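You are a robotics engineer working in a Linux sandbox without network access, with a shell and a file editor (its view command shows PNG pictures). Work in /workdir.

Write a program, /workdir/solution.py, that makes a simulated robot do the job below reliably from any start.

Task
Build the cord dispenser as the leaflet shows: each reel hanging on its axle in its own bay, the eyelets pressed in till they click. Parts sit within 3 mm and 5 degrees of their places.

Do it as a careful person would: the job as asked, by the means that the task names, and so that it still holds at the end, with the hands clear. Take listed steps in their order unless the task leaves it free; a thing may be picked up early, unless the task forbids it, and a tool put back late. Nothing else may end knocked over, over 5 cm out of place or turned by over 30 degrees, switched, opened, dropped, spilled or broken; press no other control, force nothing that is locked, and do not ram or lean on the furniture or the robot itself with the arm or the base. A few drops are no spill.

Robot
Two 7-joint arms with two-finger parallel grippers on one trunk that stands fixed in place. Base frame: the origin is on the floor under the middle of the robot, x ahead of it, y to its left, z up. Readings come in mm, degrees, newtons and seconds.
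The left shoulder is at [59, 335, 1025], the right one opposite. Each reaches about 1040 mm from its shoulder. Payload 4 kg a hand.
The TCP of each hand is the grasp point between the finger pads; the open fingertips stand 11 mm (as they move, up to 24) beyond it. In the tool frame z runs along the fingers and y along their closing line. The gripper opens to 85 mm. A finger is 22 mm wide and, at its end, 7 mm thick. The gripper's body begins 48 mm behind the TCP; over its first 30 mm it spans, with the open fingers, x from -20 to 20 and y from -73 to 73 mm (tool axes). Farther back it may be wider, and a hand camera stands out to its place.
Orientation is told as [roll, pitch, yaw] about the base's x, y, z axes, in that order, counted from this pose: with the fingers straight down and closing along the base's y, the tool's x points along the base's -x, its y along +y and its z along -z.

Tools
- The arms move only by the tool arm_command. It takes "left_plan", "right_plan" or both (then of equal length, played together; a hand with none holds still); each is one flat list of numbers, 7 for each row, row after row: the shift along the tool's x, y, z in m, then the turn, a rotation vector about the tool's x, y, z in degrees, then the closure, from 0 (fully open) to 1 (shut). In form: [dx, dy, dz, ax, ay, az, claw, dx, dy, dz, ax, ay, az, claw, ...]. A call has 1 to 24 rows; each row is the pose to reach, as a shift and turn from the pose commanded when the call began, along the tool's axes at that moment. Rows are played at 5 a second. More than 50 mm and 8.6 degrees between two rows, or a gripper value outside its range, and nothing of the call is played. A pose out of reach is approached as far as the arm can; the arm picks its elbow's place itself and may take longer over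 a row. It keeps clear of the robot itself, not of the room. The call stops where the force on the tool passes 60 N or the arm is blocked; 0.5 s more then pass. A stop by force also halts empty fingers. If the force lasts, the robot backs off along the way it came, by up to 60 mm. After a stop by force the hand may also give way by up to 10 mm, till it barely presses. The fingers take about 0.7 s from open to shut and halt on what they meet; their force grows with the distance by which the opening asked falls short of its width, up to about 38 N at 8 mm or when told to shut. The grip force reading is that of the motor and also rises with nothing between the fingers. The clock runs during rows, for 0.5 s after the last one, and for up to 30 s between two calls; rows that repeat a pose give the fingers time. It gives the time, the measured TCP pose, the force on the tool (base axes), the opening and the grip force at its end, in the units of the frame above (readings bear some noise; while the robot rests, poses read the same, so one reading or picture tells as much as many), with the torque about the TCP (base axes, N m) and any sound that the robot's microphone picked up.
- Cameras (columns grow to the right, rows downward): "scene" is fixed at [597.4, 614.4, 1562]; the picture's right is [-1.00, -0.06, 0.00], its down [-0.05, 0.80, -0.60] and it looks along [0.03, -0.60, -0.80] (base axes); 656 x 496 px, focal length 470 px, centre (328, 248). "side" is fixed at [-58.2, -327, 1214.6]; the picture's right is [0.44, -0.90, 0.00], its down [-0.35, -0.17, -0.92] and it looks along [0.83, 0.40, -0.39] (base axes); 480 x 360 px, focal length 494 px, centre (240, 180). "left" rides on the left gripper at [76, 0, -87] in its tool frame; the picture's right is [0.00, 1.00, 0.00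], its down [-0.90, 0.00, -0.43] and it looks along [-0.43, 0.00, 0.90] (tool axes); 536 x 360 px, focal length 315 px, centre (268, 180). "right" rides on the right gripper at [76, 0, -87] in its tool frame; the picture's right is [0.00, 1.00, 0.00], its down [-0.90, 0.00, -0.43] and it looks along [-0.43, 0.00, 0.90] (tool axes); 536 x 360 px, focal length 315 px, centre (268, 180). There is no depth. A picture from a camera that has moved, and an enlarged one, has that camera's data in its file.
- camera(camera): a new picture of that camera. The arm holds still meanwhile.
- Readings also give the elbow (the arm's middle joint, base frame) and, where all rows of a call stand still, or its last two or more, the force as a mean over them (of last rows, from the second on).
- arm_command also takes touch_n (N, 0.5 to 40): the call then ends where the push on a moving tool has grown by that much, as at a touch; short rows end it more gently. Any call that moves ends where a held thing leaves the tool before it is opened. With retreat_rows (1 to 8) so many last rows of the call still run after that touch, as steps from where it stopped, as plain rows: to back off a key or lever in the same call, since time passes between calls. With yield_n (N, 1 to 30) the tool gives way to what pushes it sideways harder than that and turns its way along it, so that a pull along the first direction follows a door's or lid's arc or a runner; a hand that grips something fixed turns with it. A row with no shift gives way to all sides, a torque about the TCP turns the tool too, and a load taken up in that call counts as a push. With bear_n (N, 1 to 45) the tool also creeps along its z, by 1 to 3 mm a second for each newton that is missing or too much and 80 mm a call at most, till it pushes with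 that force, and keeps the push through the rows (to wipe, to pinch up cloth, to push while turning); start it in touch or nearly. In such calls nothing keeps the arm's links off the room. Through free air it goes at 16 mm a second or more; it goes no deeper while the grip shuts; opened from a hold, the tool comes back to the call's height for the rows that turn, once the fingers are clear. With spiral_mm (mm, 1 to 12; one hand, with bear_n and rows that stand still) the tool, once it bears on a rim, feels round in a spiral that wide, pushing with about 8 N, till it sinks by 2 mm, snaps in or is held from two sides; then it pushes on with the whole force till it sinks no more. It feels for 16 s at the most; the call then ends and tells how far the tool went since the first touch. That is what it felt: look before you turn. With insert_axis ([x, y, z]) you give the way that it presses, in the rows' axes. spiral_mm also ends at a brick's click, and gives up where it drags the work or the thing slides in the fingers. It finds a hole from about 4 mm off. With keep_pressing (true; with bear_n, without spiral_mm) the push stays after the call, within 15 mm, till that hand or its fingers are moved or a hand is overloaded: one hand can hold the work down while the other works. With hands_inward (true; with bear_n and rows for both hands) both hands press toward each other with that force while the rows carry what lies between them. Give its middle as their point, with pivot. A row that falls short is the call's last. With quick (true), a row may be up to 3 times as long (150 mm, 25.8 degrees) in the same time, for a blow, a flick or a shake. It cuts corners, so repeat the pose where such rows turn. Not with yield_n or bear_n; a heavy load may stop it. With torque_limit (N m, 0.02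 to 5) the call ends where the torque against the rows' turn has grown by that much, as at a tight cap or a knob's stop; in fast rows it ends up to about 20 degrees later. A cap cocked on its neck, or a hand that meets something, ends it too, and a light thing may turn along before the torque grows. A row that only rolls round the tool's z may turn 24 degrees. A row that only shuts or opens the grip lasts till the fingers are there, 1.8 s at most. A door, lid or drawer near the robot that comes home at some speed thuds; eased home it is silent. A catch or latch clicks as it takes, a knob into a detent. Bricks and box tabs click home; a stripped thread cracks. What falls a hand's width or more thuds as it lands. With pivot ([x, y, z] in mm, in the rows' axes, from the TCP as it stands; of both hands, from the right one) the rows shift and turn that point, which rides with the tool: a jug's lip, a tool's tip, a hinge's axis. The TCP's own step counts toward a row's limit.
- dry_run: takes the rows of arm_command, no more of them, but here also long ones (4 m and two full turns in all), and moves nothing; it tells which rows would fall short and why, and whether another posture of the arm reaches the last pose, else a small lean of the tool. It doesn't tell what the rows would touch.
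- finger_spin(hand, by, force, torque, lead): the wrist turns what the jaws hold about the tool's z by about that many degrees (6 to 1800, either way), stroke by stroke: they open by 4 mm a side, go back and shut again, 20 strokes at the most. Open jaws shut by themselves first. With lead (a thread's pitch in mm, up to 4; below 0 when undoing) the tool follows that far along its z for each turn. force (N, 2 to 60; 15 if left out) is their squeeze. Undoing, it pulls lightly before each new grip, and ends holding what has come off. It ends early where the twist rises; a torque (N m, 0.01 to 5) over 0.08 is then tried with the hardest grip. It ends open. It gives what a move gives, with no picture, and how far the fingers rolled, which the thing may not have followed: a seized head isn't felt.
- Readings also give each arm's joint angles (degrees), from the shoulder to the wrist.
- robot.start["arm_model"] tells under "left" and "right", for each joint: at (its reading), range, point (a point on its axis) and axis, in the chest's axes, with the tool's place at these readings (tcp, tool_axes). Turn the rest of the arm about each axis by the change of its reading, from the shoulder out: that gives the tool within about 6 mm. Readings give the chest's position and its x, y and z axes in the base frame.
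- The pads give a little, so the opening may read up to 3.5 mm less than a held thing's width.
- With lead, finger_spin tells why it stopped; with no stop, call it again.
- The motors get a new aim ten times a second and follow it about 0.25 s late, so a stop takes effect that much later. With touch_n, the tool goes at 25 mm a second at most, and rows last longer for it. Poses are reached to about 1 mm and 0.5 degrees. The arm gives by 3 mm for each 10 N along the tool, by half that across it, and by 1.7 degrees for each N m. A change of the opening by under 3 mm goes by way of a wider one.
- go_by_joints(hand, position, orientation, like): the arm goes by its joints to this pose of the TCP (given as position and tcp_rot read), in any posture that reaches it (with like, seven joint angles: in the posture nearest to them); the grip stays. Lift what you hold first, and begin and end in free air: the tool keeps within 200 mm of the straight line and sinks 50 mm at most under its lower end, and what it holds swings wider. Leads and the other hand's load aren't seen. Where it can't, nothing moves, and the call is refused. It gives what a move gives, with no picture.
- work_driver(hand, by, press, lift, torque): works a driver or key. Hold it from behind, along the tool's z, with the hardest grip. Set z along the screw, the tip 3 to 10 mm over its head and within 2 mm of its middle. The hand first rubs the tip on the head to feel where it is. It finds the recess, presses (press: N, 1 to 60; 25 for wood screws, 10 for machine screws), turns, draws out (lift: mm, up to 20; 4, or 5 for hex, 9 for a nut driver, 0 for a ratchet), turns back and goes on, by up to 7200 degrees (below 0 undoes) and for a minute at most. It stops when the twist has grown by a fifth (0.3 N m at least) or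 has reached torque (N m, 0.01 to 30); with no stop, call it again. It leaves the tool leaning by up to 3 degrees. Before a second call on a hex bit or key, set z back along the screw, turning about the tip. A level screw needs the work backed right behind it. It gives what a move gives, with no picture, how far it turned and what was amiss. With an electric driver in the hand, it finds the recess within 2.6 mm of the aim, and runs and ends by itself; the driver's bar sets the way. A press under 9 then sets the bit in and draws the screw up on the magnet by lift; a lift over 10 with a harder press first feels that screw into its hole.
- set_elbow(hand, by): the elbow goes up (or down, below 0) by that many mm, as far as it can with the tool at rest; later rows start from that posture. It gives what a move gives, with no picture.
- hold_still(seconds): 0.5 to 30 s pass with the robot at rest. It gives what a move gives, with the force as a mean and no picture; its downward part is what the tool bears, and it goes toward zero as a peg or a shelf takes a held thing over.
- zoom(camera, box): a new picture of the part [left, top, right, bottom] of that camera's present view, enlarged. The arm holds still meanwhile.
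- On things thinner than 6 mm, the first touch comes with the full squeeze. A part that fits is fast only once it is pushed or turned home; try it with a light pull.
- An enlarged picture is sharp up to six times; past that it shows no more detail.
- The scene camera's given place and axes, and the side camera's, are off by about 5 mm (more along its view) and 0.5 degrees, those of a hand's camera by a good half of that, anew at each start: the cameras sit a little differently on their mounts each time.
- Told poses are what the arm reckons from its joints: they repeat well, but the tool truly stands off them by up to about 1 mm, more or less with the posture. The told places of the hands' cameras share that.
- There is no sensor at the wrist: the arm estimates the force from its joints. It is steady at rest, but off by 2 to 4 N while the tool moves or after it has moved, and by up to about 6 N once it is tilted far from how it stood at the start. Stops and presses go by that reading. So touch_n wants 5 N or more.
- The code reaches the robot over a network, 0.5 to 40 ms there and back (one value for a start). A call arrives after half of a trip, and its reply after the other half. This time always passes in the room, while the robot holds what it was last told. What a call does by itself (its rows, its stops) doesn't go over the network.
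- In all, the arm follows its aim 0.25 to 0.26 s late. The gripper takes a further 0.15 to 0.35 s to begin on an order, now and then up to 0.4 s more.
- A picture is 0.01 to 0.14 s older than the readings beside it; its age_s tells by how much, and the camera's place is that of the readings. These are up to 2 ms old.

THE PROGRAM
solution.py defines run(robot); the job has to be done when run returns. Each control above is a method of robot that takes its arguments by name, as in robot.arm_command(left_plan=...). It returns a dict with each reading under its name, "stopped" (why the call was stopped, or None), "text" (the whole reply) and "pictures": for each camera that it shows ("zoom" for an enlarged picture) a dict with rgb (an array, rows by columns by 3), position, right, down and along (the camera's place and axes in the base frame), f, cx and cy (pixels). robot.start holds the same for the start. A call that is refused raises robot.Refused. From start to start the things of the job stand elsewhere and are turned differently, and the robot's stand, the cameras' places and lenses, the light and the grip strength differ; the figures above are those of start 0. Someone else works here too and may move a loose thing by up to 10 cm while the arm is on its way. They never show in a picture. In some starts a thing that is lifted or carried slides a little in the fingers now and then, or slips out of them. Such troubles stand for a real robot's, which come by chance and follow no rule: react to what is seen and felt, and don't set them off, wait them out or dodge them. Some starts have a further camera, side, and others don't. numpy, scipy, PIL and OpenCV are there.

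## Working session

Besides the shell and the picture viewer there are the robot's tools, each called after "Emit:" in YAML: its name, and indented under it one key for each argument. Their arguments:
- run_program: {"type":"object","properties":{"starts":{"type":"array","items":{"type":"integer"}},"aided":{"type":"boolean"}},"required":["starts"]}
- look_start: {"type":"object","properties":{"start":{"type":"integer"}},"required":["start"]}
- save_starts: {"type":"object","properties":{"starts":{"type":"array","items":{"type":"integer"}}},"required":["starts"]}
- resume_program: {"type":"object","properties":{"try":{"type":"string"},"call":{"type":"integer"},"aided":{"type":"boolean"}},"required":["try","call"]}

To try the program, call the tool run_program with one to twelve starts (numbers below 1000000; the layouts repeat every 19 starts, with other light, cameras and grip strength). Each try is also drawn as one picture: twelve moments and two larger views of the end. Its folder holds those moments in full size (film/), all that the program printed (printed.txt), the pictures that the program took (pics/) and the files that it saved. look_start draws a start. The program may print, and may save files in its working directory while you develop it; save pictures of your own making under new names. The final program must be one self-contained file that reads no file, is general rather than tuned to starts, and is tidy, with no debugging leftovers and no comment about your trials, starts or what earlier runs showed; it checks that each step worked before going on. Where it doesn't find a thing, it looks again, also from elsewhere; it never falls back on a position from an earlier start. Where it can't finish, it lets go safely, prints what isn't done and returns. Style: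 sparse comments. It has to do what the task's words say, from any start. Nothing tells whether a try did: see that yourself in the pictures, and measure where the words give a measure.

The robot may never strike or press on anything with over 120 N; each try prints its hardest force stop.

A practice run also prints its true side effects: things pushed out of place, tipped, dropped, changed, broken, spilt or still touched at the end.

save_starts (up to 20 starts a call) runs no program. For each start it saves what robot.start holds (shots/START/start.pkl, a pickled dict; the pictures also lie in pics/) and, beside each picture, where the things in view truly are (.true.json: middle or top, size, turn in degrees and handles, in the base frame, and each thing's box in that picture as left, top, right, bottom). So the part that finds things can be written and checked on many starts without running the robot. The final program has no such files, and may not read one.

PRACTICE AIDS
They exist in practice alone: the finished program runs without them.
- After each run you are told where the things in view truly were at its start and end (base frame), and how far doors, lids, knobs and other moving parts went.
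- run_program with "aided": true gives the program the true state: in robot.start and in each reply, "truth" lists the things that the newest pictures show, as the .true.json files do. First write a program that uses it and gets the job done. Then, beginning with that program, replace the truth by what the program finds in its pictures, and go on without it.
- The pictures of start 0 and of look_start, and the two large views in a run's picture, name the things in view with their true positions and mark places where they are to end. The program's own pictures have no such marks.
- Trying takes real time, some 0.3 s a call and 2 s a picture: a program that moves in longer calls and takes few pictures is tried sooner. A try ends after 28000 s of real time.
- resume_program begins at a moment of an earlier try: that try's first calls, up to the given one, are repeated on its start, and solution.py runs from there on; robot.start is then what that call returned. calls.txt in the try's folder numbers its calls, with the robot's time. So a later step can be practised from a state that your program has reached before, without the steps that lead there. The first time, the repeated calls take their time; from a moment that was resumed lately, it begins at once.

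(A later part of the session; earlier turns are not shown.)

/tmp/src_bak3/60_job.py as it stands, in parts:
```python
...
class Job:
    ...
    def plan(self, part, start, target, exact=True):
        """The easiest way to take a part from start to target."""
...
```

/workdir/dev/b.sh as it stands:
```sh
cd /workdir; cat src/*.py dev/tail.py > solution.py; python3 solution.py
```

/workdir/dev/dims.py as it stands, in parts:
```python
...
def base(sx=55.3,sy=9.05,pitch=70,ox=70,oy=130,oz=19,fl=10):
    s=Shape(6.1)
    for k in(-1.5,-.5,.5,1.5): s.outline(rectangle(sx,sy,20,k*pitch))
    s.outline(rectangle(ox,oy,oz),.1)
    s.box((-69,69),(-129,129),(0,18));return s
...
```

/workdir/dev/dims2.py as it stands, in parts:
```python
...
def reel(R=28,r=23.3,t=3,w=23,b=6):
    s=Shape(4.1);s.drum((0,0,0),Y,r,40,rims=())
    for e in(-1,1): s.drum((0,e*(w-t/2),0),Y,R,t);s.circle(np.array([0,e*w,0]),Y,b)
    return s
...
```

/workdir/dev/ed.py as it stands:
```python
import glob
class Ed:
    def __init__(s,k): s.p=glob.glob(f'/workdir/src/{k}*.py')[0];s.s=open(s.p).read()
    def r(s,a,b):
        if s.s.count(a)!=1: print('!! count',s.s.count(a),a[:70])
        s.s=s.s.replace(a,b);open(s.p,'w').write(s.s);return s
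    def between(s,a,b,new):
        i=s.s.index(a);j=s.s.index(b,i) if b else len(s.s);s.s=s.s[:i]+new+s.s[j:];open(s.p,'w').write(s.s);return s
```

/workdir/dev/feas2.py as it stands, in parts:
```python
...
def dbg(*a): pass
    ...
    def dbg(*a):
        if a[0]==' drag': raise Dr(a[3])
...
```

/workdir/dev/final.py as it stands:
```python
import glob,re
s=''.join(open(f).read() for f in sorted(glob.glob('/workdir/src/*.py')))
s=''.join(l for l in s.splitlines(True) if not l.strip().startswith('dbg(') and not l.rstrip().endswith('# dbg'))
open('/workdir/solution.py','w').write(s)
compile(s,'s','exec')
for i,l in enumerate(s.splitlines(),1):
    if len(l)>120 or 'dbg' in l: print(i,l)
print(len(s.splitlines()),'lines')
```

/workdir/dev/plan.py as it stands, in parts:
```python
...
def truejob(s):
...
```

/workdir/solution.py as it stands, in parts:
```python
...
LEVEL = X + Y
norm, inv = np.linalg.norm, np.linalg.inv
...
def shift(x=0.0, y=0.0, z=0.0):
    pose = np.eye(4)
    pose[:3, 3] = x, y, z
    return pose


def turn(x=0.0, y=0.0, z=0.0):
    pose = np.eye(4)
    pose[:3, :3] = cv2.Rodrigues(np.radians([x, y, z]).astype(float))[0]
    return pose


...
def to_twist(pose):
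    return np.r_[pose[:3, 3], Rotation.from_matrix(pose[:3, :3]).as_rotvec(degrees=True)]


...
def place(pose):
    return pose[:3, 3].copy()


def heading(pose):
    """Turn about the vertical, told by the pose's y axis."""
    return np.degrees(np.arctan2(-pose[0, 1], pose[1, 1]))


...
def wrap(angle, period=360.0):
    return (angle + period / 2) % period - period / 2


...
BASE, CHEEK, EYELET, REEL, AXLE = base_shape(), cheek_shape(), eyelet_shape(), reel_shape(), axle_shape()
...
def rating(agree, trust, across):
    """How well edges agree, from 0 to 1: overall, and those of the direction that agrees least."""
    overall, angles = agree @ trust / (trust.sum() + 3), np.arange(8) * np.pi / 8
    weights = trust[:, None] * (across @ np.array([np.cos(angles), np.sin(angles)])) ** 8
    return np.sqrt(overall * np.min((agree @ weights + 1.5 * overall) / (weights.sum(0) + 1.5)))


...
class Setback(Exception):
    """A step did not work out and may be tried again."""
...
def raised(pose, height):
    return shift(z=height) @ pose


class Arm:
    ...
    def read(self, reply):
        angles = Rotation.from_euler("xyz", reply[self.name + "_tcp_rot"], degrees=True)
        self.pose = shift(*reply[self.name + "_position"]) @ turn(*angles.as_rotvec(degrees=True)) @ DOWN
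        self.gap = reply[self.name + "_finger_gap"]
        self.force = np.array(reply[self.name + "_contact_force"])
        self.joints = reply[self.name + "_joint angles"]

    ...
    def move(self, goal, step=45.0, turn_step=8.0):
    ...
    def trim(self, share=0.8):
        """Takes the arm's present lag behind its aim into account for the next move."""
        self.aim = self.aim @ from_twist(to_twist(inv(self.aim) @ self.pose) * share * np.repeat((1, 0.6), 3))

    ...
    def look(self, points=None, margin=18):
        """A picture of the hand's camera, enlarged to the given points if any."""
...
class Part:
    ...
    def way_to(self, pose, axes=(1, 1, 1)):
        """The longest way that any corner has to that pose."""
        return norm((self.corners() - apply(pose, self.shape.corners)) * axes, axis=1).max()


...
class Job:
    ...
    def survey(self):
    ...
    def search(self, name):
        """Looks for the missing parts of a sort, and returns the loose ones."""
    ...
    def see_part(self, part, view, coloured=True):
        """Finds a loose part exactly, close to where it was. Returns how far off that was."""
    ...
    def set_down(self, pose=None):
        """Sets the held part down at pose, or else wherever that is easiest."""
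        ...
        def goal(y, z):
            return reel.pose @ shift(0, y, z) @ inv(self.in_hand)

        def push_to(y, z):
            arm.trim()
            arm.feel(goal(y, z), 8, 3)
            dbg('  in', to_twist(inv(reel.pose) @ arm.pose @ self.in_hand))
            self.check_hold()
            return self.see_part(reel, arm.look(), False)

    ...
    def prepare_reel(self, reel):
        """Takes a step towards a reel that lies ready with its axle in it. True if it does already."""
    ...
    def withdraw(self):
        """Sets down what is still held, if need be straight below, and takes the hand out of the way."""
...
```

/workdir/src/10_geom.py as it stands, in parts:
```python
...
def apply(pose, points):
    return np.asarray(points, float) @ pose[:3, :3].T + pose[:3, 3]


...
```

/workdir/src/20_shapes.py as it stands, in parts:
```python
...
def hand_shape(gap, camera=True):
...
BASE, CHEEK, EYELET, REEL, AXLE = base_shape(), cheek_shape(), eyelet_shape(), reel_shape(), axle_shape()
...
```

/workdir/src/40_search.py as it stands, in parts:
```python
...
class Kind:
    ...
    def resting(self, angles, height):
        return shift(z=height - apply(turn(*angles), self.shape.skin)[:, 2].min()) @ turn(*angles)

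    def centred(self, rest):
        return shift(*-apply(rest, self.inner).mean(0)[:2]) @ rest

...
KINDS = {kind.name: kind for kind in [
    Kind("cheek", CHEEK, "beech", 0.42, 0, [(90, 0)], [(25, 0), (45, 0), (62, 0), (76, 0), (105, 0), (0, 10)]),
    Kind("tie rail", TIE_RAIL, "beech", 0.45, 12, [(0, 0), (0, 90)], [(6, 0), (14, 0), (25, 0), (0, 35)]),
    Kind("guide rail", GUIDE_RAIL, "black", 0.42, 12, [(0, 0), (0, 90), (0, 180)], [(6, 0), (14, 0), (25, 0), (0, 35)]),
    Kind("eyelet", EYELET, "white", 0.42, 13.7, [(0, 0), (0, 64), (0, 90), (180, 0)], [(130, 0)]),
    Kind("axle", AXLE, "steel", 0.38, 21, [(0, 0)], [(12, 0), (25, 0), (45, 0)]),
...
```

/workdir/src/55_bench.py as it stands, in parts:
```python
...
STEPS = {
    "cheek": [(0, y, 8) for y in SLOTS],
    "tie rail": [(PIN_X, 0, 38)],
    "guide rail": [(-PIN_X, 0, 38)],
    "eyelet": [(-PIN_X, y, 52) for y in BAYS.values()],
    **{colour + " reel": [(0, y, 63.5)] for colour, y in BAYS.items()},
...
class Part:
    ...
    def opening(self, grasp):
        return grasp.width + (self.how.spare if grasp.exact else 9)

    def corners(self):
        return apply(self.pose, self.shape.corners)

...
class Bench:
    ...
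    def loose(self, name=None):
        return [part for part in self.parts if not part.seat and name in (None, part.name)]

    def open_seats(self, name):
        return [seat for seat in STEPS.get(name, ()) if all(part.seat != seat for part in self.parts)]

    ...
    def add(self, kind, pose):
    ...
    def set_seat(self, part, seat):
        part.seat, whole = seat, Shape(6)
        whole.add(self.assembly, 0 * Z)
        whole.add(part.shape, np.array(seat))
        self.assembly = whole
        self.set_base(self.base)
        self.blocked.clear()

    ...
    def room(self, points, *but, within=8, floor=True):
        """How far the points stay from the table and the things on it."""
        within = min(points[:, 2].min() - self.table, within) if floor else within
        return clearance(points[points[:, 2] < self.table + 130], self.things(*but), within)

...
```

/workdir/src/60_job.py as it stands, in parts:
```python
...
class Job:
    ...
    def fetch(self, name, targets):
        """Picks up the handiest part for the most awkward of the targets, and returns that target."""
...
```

```bash
cd /workdir && python3 - <<'E' 2>&1 | tail
exec(open('dev/ed.py').read())
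Ed(30).r('''    return pose, rating(agree, trust, np.vstack([m.across for m in matches]))
''','''    return pose, rating(agree, trust, np.vstack([m.across for m in matches]))


def nearest_fit(trials, guess):
    """The best of several fits; of nearly equal ones, that nearest to the guess."""
    return max(trials, key=lambda trial: trial[1] - 0.005 * norm(place(trial[0]) - place(guess)))
''')
Ed(60).r('''        def push_to(y, z):
            arm.trim()
''','''        def push_to(y, z):
            start = place(arm.pose)
            arm.trim()
''').r('''            return self.see_part(reel, arm.look(), False)
''','''            return self.see_part(reel, arm.look(), False, (place(arm.pose) - start) * LEVEL)
''').r('''            for y in (-40, -22, -2):
                given = push_to(y, z)
                z -= 0.8 * (given > 2)
                if given > 7 and y < -30:
                    raise Setback(f"the axle pushes the {reel.name} away")
''','''            home, z, lowest = reel.pose, z - 0.5, z - 2
            for y in (-39, -27, -15, -2):
                while (given := push_to(y, z)) > 2.5:
                    # A reel that rides on the axle is drawn back and let down on its rack.
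                    push_to(y - 2 * given, z)
                    if z < lowest or reel.way_to(home, LEVEL) > 8:
                        raise Setback(f"the axle pushes the {reel.name} away")
                    z -= 1
                    arm.move(raised(arm.aim, -1), 3)
''').r('''            arm.move(goal(-65, 0), 5)
''','''            arm.move(goal(-65, np.clip(z, -2, 0)), 5)
''')
Ed(55).r('''                cost += 3 * max(0, 1 - room) + 6 * sum(norm(to_twist(inv(tool) @ bad)) < 10 for bad in self.blocked)
''','''                cost += 3 * max(0, 1 - room)
                for bad in self.blocked:
                    if norm(place(tool) - place(bad)) < 30 and abs(wrap(heading(tool) - heading(bad), 180)) < 20:
                        cost += 4 + 3 * (norm(to_twist(inv(tool) @ bad)) < 10)
''')
E
cat > dev/thr.py <<'E'


def run(robot):
    job = Job(robot)
    job.survey()
    orig = job.see_held
    for name, bias in zip(('red reel', 'yellow reel', 'blue reel'), BIAS):
        def sh(view=None):
            r = orig(view)
            if job.held.shape is AXLE:
                tip = np.sign((inv(job.in_hand))[1, 3])
                job.in_hand = job.in_hand @ shift(0, -31 * tip, 0) @ turn(x=-tip * bias[1]) @ shift(0, 31 * tip, -bias[0])
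            return r
        job.see_held = sh
        for _ in range(6):
            try:
                if job.held:
                    job.set_down()
                elif job.prepare_reel(job.search(name)[-1]):
                    break
            except Setback as s:
                dbg('SETBACK', s)
                bias = (0, 0)
    job.withdraw()
E
(cat src/*.py; echo; echo "BIAS=((0,2.2),(1.0,1.5),(0,-2))"; cat dev/thr.py dev/tail.py) > solution.py; python3 solution.py; head -40 dev/feas2.py
```

```text
__name__='x'
import sys;A=sys.argv[1:];sys.argv=sys.argv[:1]
exec(open('/workdir/dev/plan.py').read())
def dbg(*a): pass
CASES={'cheek':('cheek',(90,0)),'stand':('cheek',(0,0)),'side':('eyelet',(0,64)),'up':('eyelet',(0,0)),'down':('eyelet',(180,0)),'axle':('axle',(0,0)),'reel':('red reel',(0,0)),'flange':('red reel',(90,0)),'tie':('tie rail',(0,0)),'guide':('guide rail',(0,0)),'edge':('guide rail',(0,90)),'flip':('guide rail',(0,180))}
def case(c,t):
    rng=np.random.default_rng(t);name,ang=CASES[c]
    job=truejob(t%19);b=job.bench;kind=KINDS[name]
    for n in STEPS:
        if n==name or 'reel' in n: break
        for s in STEPS[n]: b.set_seat(b.loose(n)[0],s)
    if name in('cheek','eyelet'):
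        for _ in range(rng.integers(KIT[name])): S=b.open_seats(name);b.set_seat(b.loose(name)[0],S[rng.integers(len(S))])
    part=b.loose(name)[0];src=place(part.pose);b.parts.remove(part)
    for p in b.loose(name): p.name='other'
    T=[b.loose('red reel')[0].pose] if name=='axle' else [b.base@shift(*s) for s in b.open_seats(name)]
    for _ in range(300):
        u=rng.random();xy=src+u*(place(T[-1])-src)+rng.normal(size=3)*(45 if 'rail' not in name else 15)
        yaw=rng.random()*360 if 'rail' not in name else rng.normal()*5+u*heading(b.base)
        for h in (0,20):
            pose=level((*xy[:2],740),yaw)@kind.centred(kind.resting(ang,h))
            if h and BASE.distance(apply(inv(b.base),[[*xy[:2],750]]))[0]>-3: continue
            if 500<xy[0]<850 and b.room(apply(raised(pose,1.5),kind.shape.skin),floor=False)>1: return job,kind,pose,T
def solve(job,kind,pose,T):
    b=job.bench;b.add(kind,pose);out=[]
    def pick(part,plan,mounting=False):
        if not plan.arm: raise Setback
        job.arm=plan.arm;job.cur=part;out.append(f'{plan.cost:.0f}')
    def sd(p):
        b.parts.remove(job.cur)
        if kind.shape in RAILS and p[2,2]<.99: p=level((*p[:2,3],740),heading(p@turn(z=90))-90)@kind.resting((0,0 if p[2,2]>0 else 90),12)
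        b.add(kind,p)
    job.pick=pick;job.search=b.loose;job.set_down=sd
    global dbg
    class Dr(Exception): pass
    def dbg(*a):
        if a[0]==' drag': raise Dr(a[3])
    for _ in range(2):
        try: job.fetch(kind.name,T);break
        except Setback: out.append('XX');break
```

Emit:
run_program:
  starts: [317,230]
  aided: true

```text
start 317: the program ran to its end; ended at 169 s after 128 calls; force stops 0; side effects: none; picture: runs/026_start317/film.png
truly, at the start (base frame, mm): dispenser base middle [763.0, 15.0, 750.0], turned -88.0 degrees; side cheek middle [593.0, 188.0, 775.0], turned -84.0 degrees; side cheek middle [561.0, 248.0, 775.0], turned -101.0 degrees; side cheek middle [722.0, 180.0, 775.0], turned -92.0 degrees; side cheek middle [698.0, 258.0, 775.0], turned -117.0 degrees; steel axle middle [652.0, -303.0, 761.0], turned 175.0 degrees; red reel middle [669.0, -182.0, 776.0], turned 176.0 degrees; steel axle middle [707.0, -308.0, 761.0], turned 175.0 degrees; yellow reel middle [754.0, -187.0, 776.0], turned 176.0 degrees; steel axle middle [762.0, -312.0, 761.0], turned 175.0 degrees; blue reel middle [584.0, -176.0, 776.0], turned 176.0 degrees; guide rail middle [533.0, 21.0, 759.0], turned -91.0 degrees; tie rail middle [587.0, 20.0, 757.0], turned -91.0 degrees; cord eyelet middle [625.0, 337.0, 755.0], turned -89.0 degrees; cord eyelet middle [675.0, 338.0, 755.0], turned -89.0 degrees; cord eyelet middle [725.0, 339.0, 755.0], turned -89.0 degrees
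truly, at the end (base frame, mm): dispenser base middle [763.0, 15.0, 750.0], turned -88.0 degrees; side cheek middle [593.0, 188.0, 775.0], turned -84.0 degrees; side cheek middle [561.0, 248.0, 775.0], turned -101.0 degrees; side cheek middle [722.0, 180.0, 775.0], turned -92.0 degrees; side cheek middle [698.0, 258.0, 775.0], turned -117.0 degrees; steel axle middle [584.0, -177.0, 775.0], turned 176.0 degrees; red reel middle [669.0, -182.0, 776.0], turned 177.0 degrees; steel axle middle [669.0, -183.0, 775.0], turned 177.0 degrees; yellow reel middle [753.0, -187.0, 776.0], turned 173.0 degrees; blue reel middle [585.0, -176.0, 776.0], turned 176.0 degrees; guide rail middle [533.0, 21.0, 759.0], turned -91.0 degrees; tie rail middle [587.0, 20.0, 757.0], turned -91.0 degrees; cord eyelet middle [625.0, 337.0, 755.0], turned -89.0 degrees; cord eyelet middle [675.0, 338.0, 755.0], turned -89.0 degrees; cord eyelet middle [725.0, 339.0, 755.0], turned -89.0 degrees; eyelet block middle [675.0, 338.0, 747.0], turned -89.0 degrees

start 230: the program ran to its end; ended at 186 s after 131 calls; force stops 0; side effects: none; picture: runs/026_start230/film.png
truly, at the start (base frame, mm): dispenser base middle [764.0, 43.0, 750.0], turned -94.0 degrees; side cheek middle [587.0, 190.0, 775.0], turned -89.0 degrees; side cheek middle [579.0, 257.0, 775.0], turned -88.0 degrees; side cheek middle [722.0, 218.0, 775.0], turned -83.0 degrees; side cheek middle [767.0, 276.0, 775.0], turned -95.0 degrees; steel axle middle [609.0, -301.0, 761.0], turned -166.0 degrees; red reel middle [721.0, -160.0, 776.0], turned -172.0 degrees; steel axle middle [663.0, -288.0, 761.0], turned -166.0 degrees; yellow reel middle [805.0, -148.0, 776.0], turned -172.0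 degrees; steel axle middle [716.0, -275.0, 761.0], turned -166.0 degrees; blue reel middle [637.0, -172.0, 776.0], turned -172.0 degrees; guide rail middle [564.0, 38.0, 759.0], turned -99.0 degrees; tie rail middle [617.0, 29.0, 757.0], turned -99.0 degrees; cord eyelet middle [602.0, 377.0, 755.0], turned -111.0 degrees; cord eyelet middle [648.0, 359.0, 755.0], turned -111.0 degrees; cord eyelet middle [695.0, 341.0, 755.0], turned -111.0 degrees
truly, at the end (base frame, mm): dispenser base middle [764.0, 43.0, 750.0], turned -94.0 degrees; side cheek middle [587.0, 190.0, 775.0], turned -89.0 degrees; side cheek middle [579.0, 257.0, 775.0], turned -88.0 degrees; side cheek middle [722.0, 218.0, 775.0], turned -83.0 degrees; side cheek middle [767.0, 276.0, 775.0], turned -95.0 degrees; steel axle middle [637.0, -173.0, 775.0], turned -171.0 degrees; red reel middle [721.0, -161.0, 776.0], turned -173.0 degrees; steel axle middle [806.0, -150.0, 775.0], turned -171.0 degrees; yellow reel middle [805.0, -148.0, 776.0], turned -172.0 degrees; steel axle middle [721.0, -163.0, 775.0], turned -172.0 degrees; blue reel middle [637.0, -172.0, 776.0], turned -172.0 degrees; guide rail middle [564.0, 38.0, 759.0], turned -99.0 degrees; tie rail middle [617.0, 29.0, 757.0], turned -99.0 degrees; cord eyelet middle [602.0, 377.0, 755.0], turned -111.0 degrees; cord eyelet middle [648.0, 359.0, 755.0], turned -111.0 degrees; cord eyelet middle [695.0, 341.0, 755.0], turned -111.0 degrees
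```

```bash
cd /workdir && for s in 317 230; do grep -E '  in |see .* reel|SETBACK|plan' runs/026_start$s/dbg.txt | python3 -c "
import sys,re
o=''
for l in sys.stdin:
    if ' in [' in l: v=re.search(r'in \[(.*?)\]',l)[1].split(); o+=f' | y{float(v[1]):.0f} z{float(v[2]):.1f}'
    elif 'see' in l: m=re.search(r'reel ([\d.]+) \[(.*?)\]',l); o+=f' g{float(m[2].split()[1]):.1f}({m[1]})'
    else: o+='\n'+l[:60].strip()
print(o)"; done
```

```text
[30]  plan axle right 1.6 (array([ 705.95, -307.54,  761.  ] g0.0(0.73) | y-49 z-0.1 g0.0(0.73) | y-39 z-0.1 g0.2(0.73) | y-27 z-0.3 g-0.4(0.59) | y-16 z-0.3 g0.3(0.66) | y-2 z-1.1 g0.1(0.63)
[64]  plan axle right 2.08 (array([ 761.89, -312.26,  761. g0.1(0.57) | y-50 z-1.0 g-0.0(0.75) | y-39 z-0.4 g0.2(0.76) | y-27 z-0.6 g-0.1(0.59) | y-16 z-1.0 g-0.2(0.58) | y-2 z0.5 g2.0(0.58) | y-6 z-0.3 g-0.8(0.66) | y-2 z-2.0 g-0.5(0.57)
[97]  plan axle right 1.86 (array([ 651.55, -302.73,  761. g0.3(0.56) | y-50 z-0.7 g0.0(0.54) | y-39 z-0.6 g-0.1(0.69) | y-27 z0.5 g0.2(0.59) | y-15 z-0.1 g0.2(0.58) | y-2 z0.1 g-0.1(0.52)

[30]  plan axle right 1.17 (array([ 716.19, -274.95,  761. g0.5(0.7) | y-49 z0.0 g-0.4(0.79) | y-40 z-0.1 g0.2(0.78) | y-27 z-1.1 g-0.1(0.77) | y-14 z-0.2 g0.1(0.69) | y-2 z-0.5 g0.0(0.74)
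[56]  plan axle right 3.67 (array([ 660.86, -279.85,  761.
[61] SETBACK the axle is not where it was
[75]  plan axle right 3.66 (array([ 663.54, -288.21,  761. g0.6(0.7) | y-50 z-0.6 g-0.5(0.8) | y-39 z-0.2 g0.1(0.81) | y-26 z-0.1 g0.1(0.71) | y-16 z-0.7 g-0.1(0.64) | y-1 z-0.3 g-0.0(0.73)
[101]  plan axle right 1.47 (array([ 610.2 , -302.11,  761. g-0.0(0.69) | y-49 z-0.1 g-0.1(0.75) | y-39 z-0.7 g-0.1(0.77) | y-26 z-0.1 g0.0(0.75) | y-15 z-0.2 g0.5(0.63) | y-2 z0.2 g-0.2(0.7)
```

```bash
cd /workdir && (cat src/*.py | sed 's/reel.pose, z - 0.5, z - 2/reel.pose, z + 1.9, z + 0.4/'; echo; echo "BIAS=((0,0),(0,1),(0.5,0))"; cat dev/thr.py dev/tail.py) > solution.py; python3 solution.py; cat > dev/thrsum.py <<'E'
import sys,re
for f in sys.argv[1:]:
    o=f
    for l in open(f):
        if '  in [' in l: v=re.search(r'in \[(.*?)\]',l)[1].split(); o+=f' | y{float(v[1]):.0f} z{float(v[2]):.1f}'
        elif re.search(r'see \w+ reel',l): m=re.search(r'reel ([\d.]+) \[(.*?)\]',l); o+=f' g{float(m[2].split()[1]):.1f}({m[1]})'
        elif 'SETBACK' in l or 'plan' in l: o+='\n'+l[:60].strip()
    print(o)
E
```

```text
(no output)
```

Emit:
run_program:
  starts: [317,229]
  aided: true

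```text
start 317: the program ran to its end; ended at 185 s after 148 calls; force stops 0; side effects: none; picture: runs/027_start317/film.png
truly, at the start (base frame, mm): dispenser base middle [763.0, 15.0, 750.0], turned -88.0 degrees; side cheek middle [593.0, 188.0, 775.0], turned -84.0 degrees; side cheek middle [561.0, 248.0, 775.0], turned -101.0 degrees; side cheek middle [722.0, 180.0, 775.0], turned -92.0 degrees; side cheek middle [698.0, 258.0, 775.0], turned -117.0 degrees; steel axle middle [652.0, -303.0, 761.0], turned 175.0 degrees; red reel middle [669.0, -182.0, 776.0], turned 176.0 degrees; steel axle middle [707.0, -308.0, 761.0], turned 175.0 degrees; yellow reel middle [754.0, -187.0, 776.0], turned 176.0 degrees; steel axle middle [762.0, -312.0, 761.0], turned 175.0 degrees; blue reel middle [584.0, -176.0, 776.0], turned 176.0 degrees; guide rail middle [533.0, 21.0, 759.0], turned -91.0 degrees; tie rail middle [587.0, 20.0, 757.0], turned -91.0 degrees; cord eyelet middle [625.0, 337.0, 755.0], turned -89.0 degrees; cord eyelet middle [675.0, 338.0, 755.0], turned -89.0 degrees; cord eyelet middle [725.0, 339.0, 755.0], turned -89.0 degrees
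truly, at the end (base frame, mm): dispenser base middle [763.0, 15.0, 750.0], turned -88.0 degrees; side cheek middle [593.0, 188.0, 775.0], turned -84.0 degrees; side cheek middle [561.0, 248.0, 775.0], turned -101.0 degrees; side cheek middle [722.0, 180.0, 775.0], turned -92.0 degrees; side cheek middle [698.0, 258.0, 775.0], turned -117.0 degrees; steel axle middle [584.0, -179.0, 774.0], turned 176.0 degrees; red reel middle [668.0, -177.0, 775.0], turned 177.0 degrees; yellow reel middle [752.0, -189.0, 775.0], turned 173.0 degrees; blue reel middle [584.0, -178.0, 775.0], turned 175.0 degrees; guide rail middle [533.0, 21.0, 759.0], turned -91.0 degrees; tie rail middle [587.0, 20.0, 757.0], turned -91.0 degrees; cord eyelet middle [625.0, 337.0, 755.0], turned -89.0 degrees; cord eyelet middle [675.0, 338.0, 755.0], turned -89.0 degrees; cord eyelet middle [725.0, 339.0, 755.0], turned -89.0 degrees; eyelet block middle [675.0, 338.0, 747.0], turned -89.0 degrees; axle rest middle [707.0, -308.0, 750.0], turned -95.0 degrees

start 229: the program ran to its end; ended at 158 s after 134 calls; force stops 0; side effects: none; picture: runs/027_start229/film.png
truly, at the start (base frame, mm): dispenser base middle [757.0, 37.0, 750.0], turned -98.0 degrees; side cheek middle [598.0, 184.0, 775.0], turned -70.0 degrees; side cheek middle [578.0, 269.0, 775.0], turned -91.0 degrees; side cheek middle [737.0, 216.0, 775.0], turned -98.0 degrees; side cheek middle [770.0, 281.0, 775.0], turned -96.0 degrees; steel axle middle [677.0, -274.0, 761.0], turned 169.0 degrees; red reel middle [680.0, -179.0, 776.0], turned -177.0 degrees; steel axle middle [731.0, -285.0, 761.0], turned 169.0 degrees; yellow reel middle [765.0, -174.0, 776.0], turned -177.0 degrees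; steel axle middle [785.0, -296.0, 761.0], turned 169.0 degrees; blue reel middle [595.0, -184.0, 776.0], turned -177.0 degrees; guide rail middle [545.0, 21.0, 759.0], turned -98.0 degrees; tie rail middle [599.0, 13.0, 757.0], turned -98.0 degrees; cord eyelet middle [665.0, 377.0, 755.0], turned -79.0 degrees; cord eyelet middle [714.0, 386.0, 755.0], turned -79.0 degrees; cord eyelet middle [764.0, 395.0, 755.0], turned -79.0 degrees
truly, at the end (base frame, mm): dispenser base middle [757.0, 37.0, 750.0], turned -98.0 degrees; side cheek middle [598.0, 184.0, 775.0], turned -70.0 degrees; side cheek middle [578.0, 269.0, 775.0], turned -91.0 degrees; side cheek middle [737.0, 216.0, 775.0], turned -98.0 degrees; side cheek middle [770.0, 281.0, 775.0], turned -96.0 degrees; steel axle middle [765.0, -175.0, 774.0], turned -176.0 degrees; red reel middle [679.0, -179.0, 776.0], turned -175.0 degrees; steel axle middle [679.0, -180.0, 774.0], turned -175.0 degrees; yellow reel middle [765.0, -174.0, 776.0], turned -176.0 degrees; steel axle middle [594.0, -185.0, 774.0], turned -180.0 degrees; blue reel middle [594.0, -182.0, 776.0], turned 180.0 degrees; guide rail middle [545.0, 21.0, 759.0], turned -98.0 degrees; tie rail middle [599.0, 13.0, 757.0], turned -98.0 degrees; cord eyelet middle [665.0, 377.0, 755.0], turned -79.0 degrees; cord eyelet middle [714.0, 386.0, 755.0], turned -79.0 degrees; cord eyelet middle [764.0, 395.0, 755.0], turned -79.0 degrees
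```

```bash
cd /workdir && python3 dev/thrsum.py runs/027_*/dbg.txt
```

```text
runs/027_start229/dbg.txt
[18]  plan axle right 2.57 (array([ 732.71, -284.8 ,  761. g0.1(0.63) | y-50 z0.3 g-0.2(0.72) | y-38 z1.2 g0.2(0.82) | y-28 z2.2 g1.1(0.78) | y-15 z1.6 g14.2(0.8) | y-44 z2.6 g-15.5(0.75) | y-15 z1.4 g2.9(0.69) | y-22 z1.4 g-1.9(0.7) | y-15 z0.4 g0.0(0.72) | y-2 z-0.5 g-0.1(0.69)
[57]  plan axle right 2.53 (array([ 677.89, -273.54,  761. g-0.0(0.76) | y-49 z-0.5 g0.0(0.82) | y-38 z1.4 g0.1(0.72) | y-27 z2.4 g1.4(0.55) | y-32 z1.9 g-2.4(0.64) | y-27 z-0.3 g-0.7(0.67) | y-15 z1.1 g1.9(0.72) | y-2 z1.1 g7.0(0.7) | y-17 z0.5 g-6.2(0.67) | y-2 z-0.8 g-0.7(0.51)
[98]  plan axle right 2.7 (array([ 787.24, -295.81,  761.  ] g-0.5(0.75) | y-49 z-0.0 g-0.4(0.81) | y-40 z1.2 g0.7(0.76) | y-27 z2.6 g1.6(0.64) | y-14 z2.1 g14.9(0.7) | y-45 z1.4 g-16.1(0.73) | y-15 z0.6 g0.2(0.6) | y-2 z0.8 g0.4(0.56)
runs/027_start317/dbg.txt
[30]  plan axle right 1.61 (array([ 706.24, -307.37,  761. g-0.5(0.6) | y-49 z-0.1 g0.2(0.72) | y-39 z1.7 g0.2(0.7) | y-27 z2.5 g1.5(0.66) | y-15 z2.0 g14.4(0.71) | y-45 z2.0 g-13.9(0.66) | y-14 z0.9 g3.4(0.48) | y-23 z1.1 g-1.1(0.58) | y-15 z0.5 g-0.3(0.58) | y-2 z-0.1 g-0.0(0.65)
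[74]  plan axle right 2.08 (array([ 761.57, -312.31,  761. g-0.1(0.57) | y-50 z0.6 g0.1(0.74) | y-39 z1.3 g0.1(0.72) | y-27 z1.7 g0.3(0.62) | y-15 z2.1 g12.6(0.64) | y-41 z2.4 g-13.9(0.59) | y-15 z1.0 g11.5(0.55) | y-38 z1.4 g-10.6(0.6) | y-14 z0.1 g-0.9(0.54) | y-2 z-0.5 g-0.1(0.58)
[112]  plan axle right 1.84 (array([ 651.44, -302.88,  761. g0.1(0.63) | y-49 z-0.1 g0.3(0.71) | y-39 z1.2 g-0.2(0.68) | y-27 z2.6 g1.5(0.55) | y-15 z1.3 g-0.7(0.52) | y-2 z1.9 g3.4(0.51) | y-9 z1.7 g-4.2(0.53) | y-2 z1.4 g-0.5(0.56)
```

```bash
cd /workdir && sh dev/b.sh; cat > dev/blk.py <<'E'
__name__='x'
exec(open('/workdir/dev/plan.py').read())
def dbg(*a): pass
for gap,yaw in ((0.5,90),(2,80),(4,-100),(7,90)):
    job=truejob(13);b=job.bench;kind=KINDS['eyelet']
    for n in ('cheek','tie rail','guide rail'):
        for s in STEPS[n]: b.set_seat(b.loose(n)[0],s)
    for s in STEPS['eyelet'][:2]: b.set_seat(b.loose('eyelet')[0],s)
    b.parts.remove(b.loose('eyelet')[0])
    pose=b.base@shift(BASE.corners[:,0].min()-9-gap,15)@turn(z=yaw)@kind.centred(kind.resting((0,64),0))
    b.add(kind,pose);part=b.loose('eyelet')[0];T=[b.base@shift(*s) for s in b.open_seats('eyelet')];out=[]
    class Got(Exception): pass
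    def pick(part,plan,mounting=False):
        if not plan.arm: out.append('none'); raise Got
        tool=plan.start@plan.grasp.pose
        out.append((round(wrap(heading(tool)-heading(b.base),180)),round(b.room(apply(tool,hand_shape(part.opening(plan.grasp)).skin),part,floor=False),1),plan.grasp.width));b.blocked.append(tool);raise Got
    job.pick=pick;job.search=b.loose
    for _ in range(4):
        try: job.fetch('eyelet',T)
        except Got: pass
    print(gap,yaw,str(out).replace('np.float64',''))
E
timeout 500 python3 dev/blk.py 2>&1 | tail
```

```text
0.5 90 [(-4, (0.5), 21), (76, (-2.5), 18), (2, (-0.5), 21), (76, (-1.4), 18)]
2 80 [(-1, (0.8), 21), (66, (-2.5), 18), (-1, (0.8), 21), (20, (-1.6), 21)]
4 -100 [(-86, (-1.5), 18), (-86, (-1.2), 18), (1, (2.8), 21), (-86, (-1.5), 18)]
7 90 [(76, (0.7), 18), (76, (-2.0), 18), (9, (2.5), 21), (76, (-0.7), 18)]
```

```bash
cd /workdir && python3 dev/final.py && python3 dev/unused.py 2>&1 | tail -3 && diff /tmp/solution_v24.py solution.py; awk 'length>120' solution.py | wc -l; cp -r src /tmp/src_bak9
```

```text
1826 lines
unused ['run']
undefined set()
435a436,440
> def nearest_fit(trials, guess):
>     """The best of several fits; of nearly equal ones, that nearest to the guess."""
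>     return max(trials, key=lambda trial: trial[1] - 0.005 * norm(place(trial[0]) - place(guess)))
> 
> 
1119c1124,1127
<                 cost += 3 * max(0, 1 - room) + 6 * sum(norm(to_twist(inv(tool) @ bad)) < 10 for bad in self.blocked)
---
>                 cost += 3 * max(0, 1 - room)
>                 for bad in self.blocked:
>                     if norm(place(tool) - place(bad)) < 30 and abs(wrap(heading(tool) - heading(bad), 180)) < 20:
>                         cost += 4 + 3 * (norm(to_twist(inv(tool) @ bad)) < 10)
1200c1208
<         sliding = (18 if self.held.shape is CHEEK else 8) * Z
---
>         sliding = (24 if self.held.shape is CHEEK else 8) * Z
1362,1363c1370,1371
<     def see_part(self, part, view, coloured=True):
<         """Finds a loose part exactly, close to where it was. Returns how far off that was."""
---
>     def see_part(self, part, view, coloured=True, push=0 * Z):
>         """Finds a loose part exactly, close to where it was or along a push. Returns how far off that was."""
1366c1374,1375
<         pose, score = fit([view], part.shape, before, freedom, others)
---
>         pose, score = nearest_fit([fit([view], part.shape, shift(*way) @ before, freedom, others)
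>                                    for way in np.linspace(0 * push, push, int(norm(push) / 5) + 1)], before)
1391,1393c1400,1401
<             trials = [fit([view], part.shape, raised(guess, -slid), freedom * width)
<                       for slid in range(0, 30 if part.shape is CHEEK else 18, 4)]
<             pose, score = max(trials, key=lambda trial: trial[1] - 0.005 * norm(place(trial[0]) - place(guess)))
---
>             pose, score = nearest_fit([fit([view], part.shape, raised(guess, -slid), freedom * width)
>                                        for slid in range(0, 30 if part.shape is CHEEK else 18, 4)], guess)
1672a1681
>             start = place(arm.pose)
1676c1685
<             return self.see_part(reel, arm.look(), False)
---
>             return self.see_part(reel, arm.look(), False, (place(arm.pose) - start) * LEVEL)
1690,1694c1699,1707
<             for y in (-40, -22, -2):
<                 given = push_to(y, z)
<                 z -= 0.8 * (given > 2)
<                 if given > 7 and y < -30:
<                     raise Setback(f"the axle pushes the {reel.name} away")
---
>             home, z, lowest = reel.pose, z - 0.5, z - 2
>             for y in (-39, -27, -15, -2):
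>                 while (given := push_to(y, z)) > 2.5:
>                     # A reel that rides on the axle is drawn back and let down on its rack.
>                     push_to(y - 2 * given, z)
>                     if z < lowest or reel.way_to(home, LEVEL) > 8:
>                         raise Setback(f"the axle pushes the {reel.name} away")
>                     z -= 1
>                     arm.move(raised(arm.aim, -1), 3)
1699c1712
<             arm.move(goal(-65, 0), 5)
---
>             arm.move(goal(-65, np.clip(z, -2, 0)), 5)
0
```

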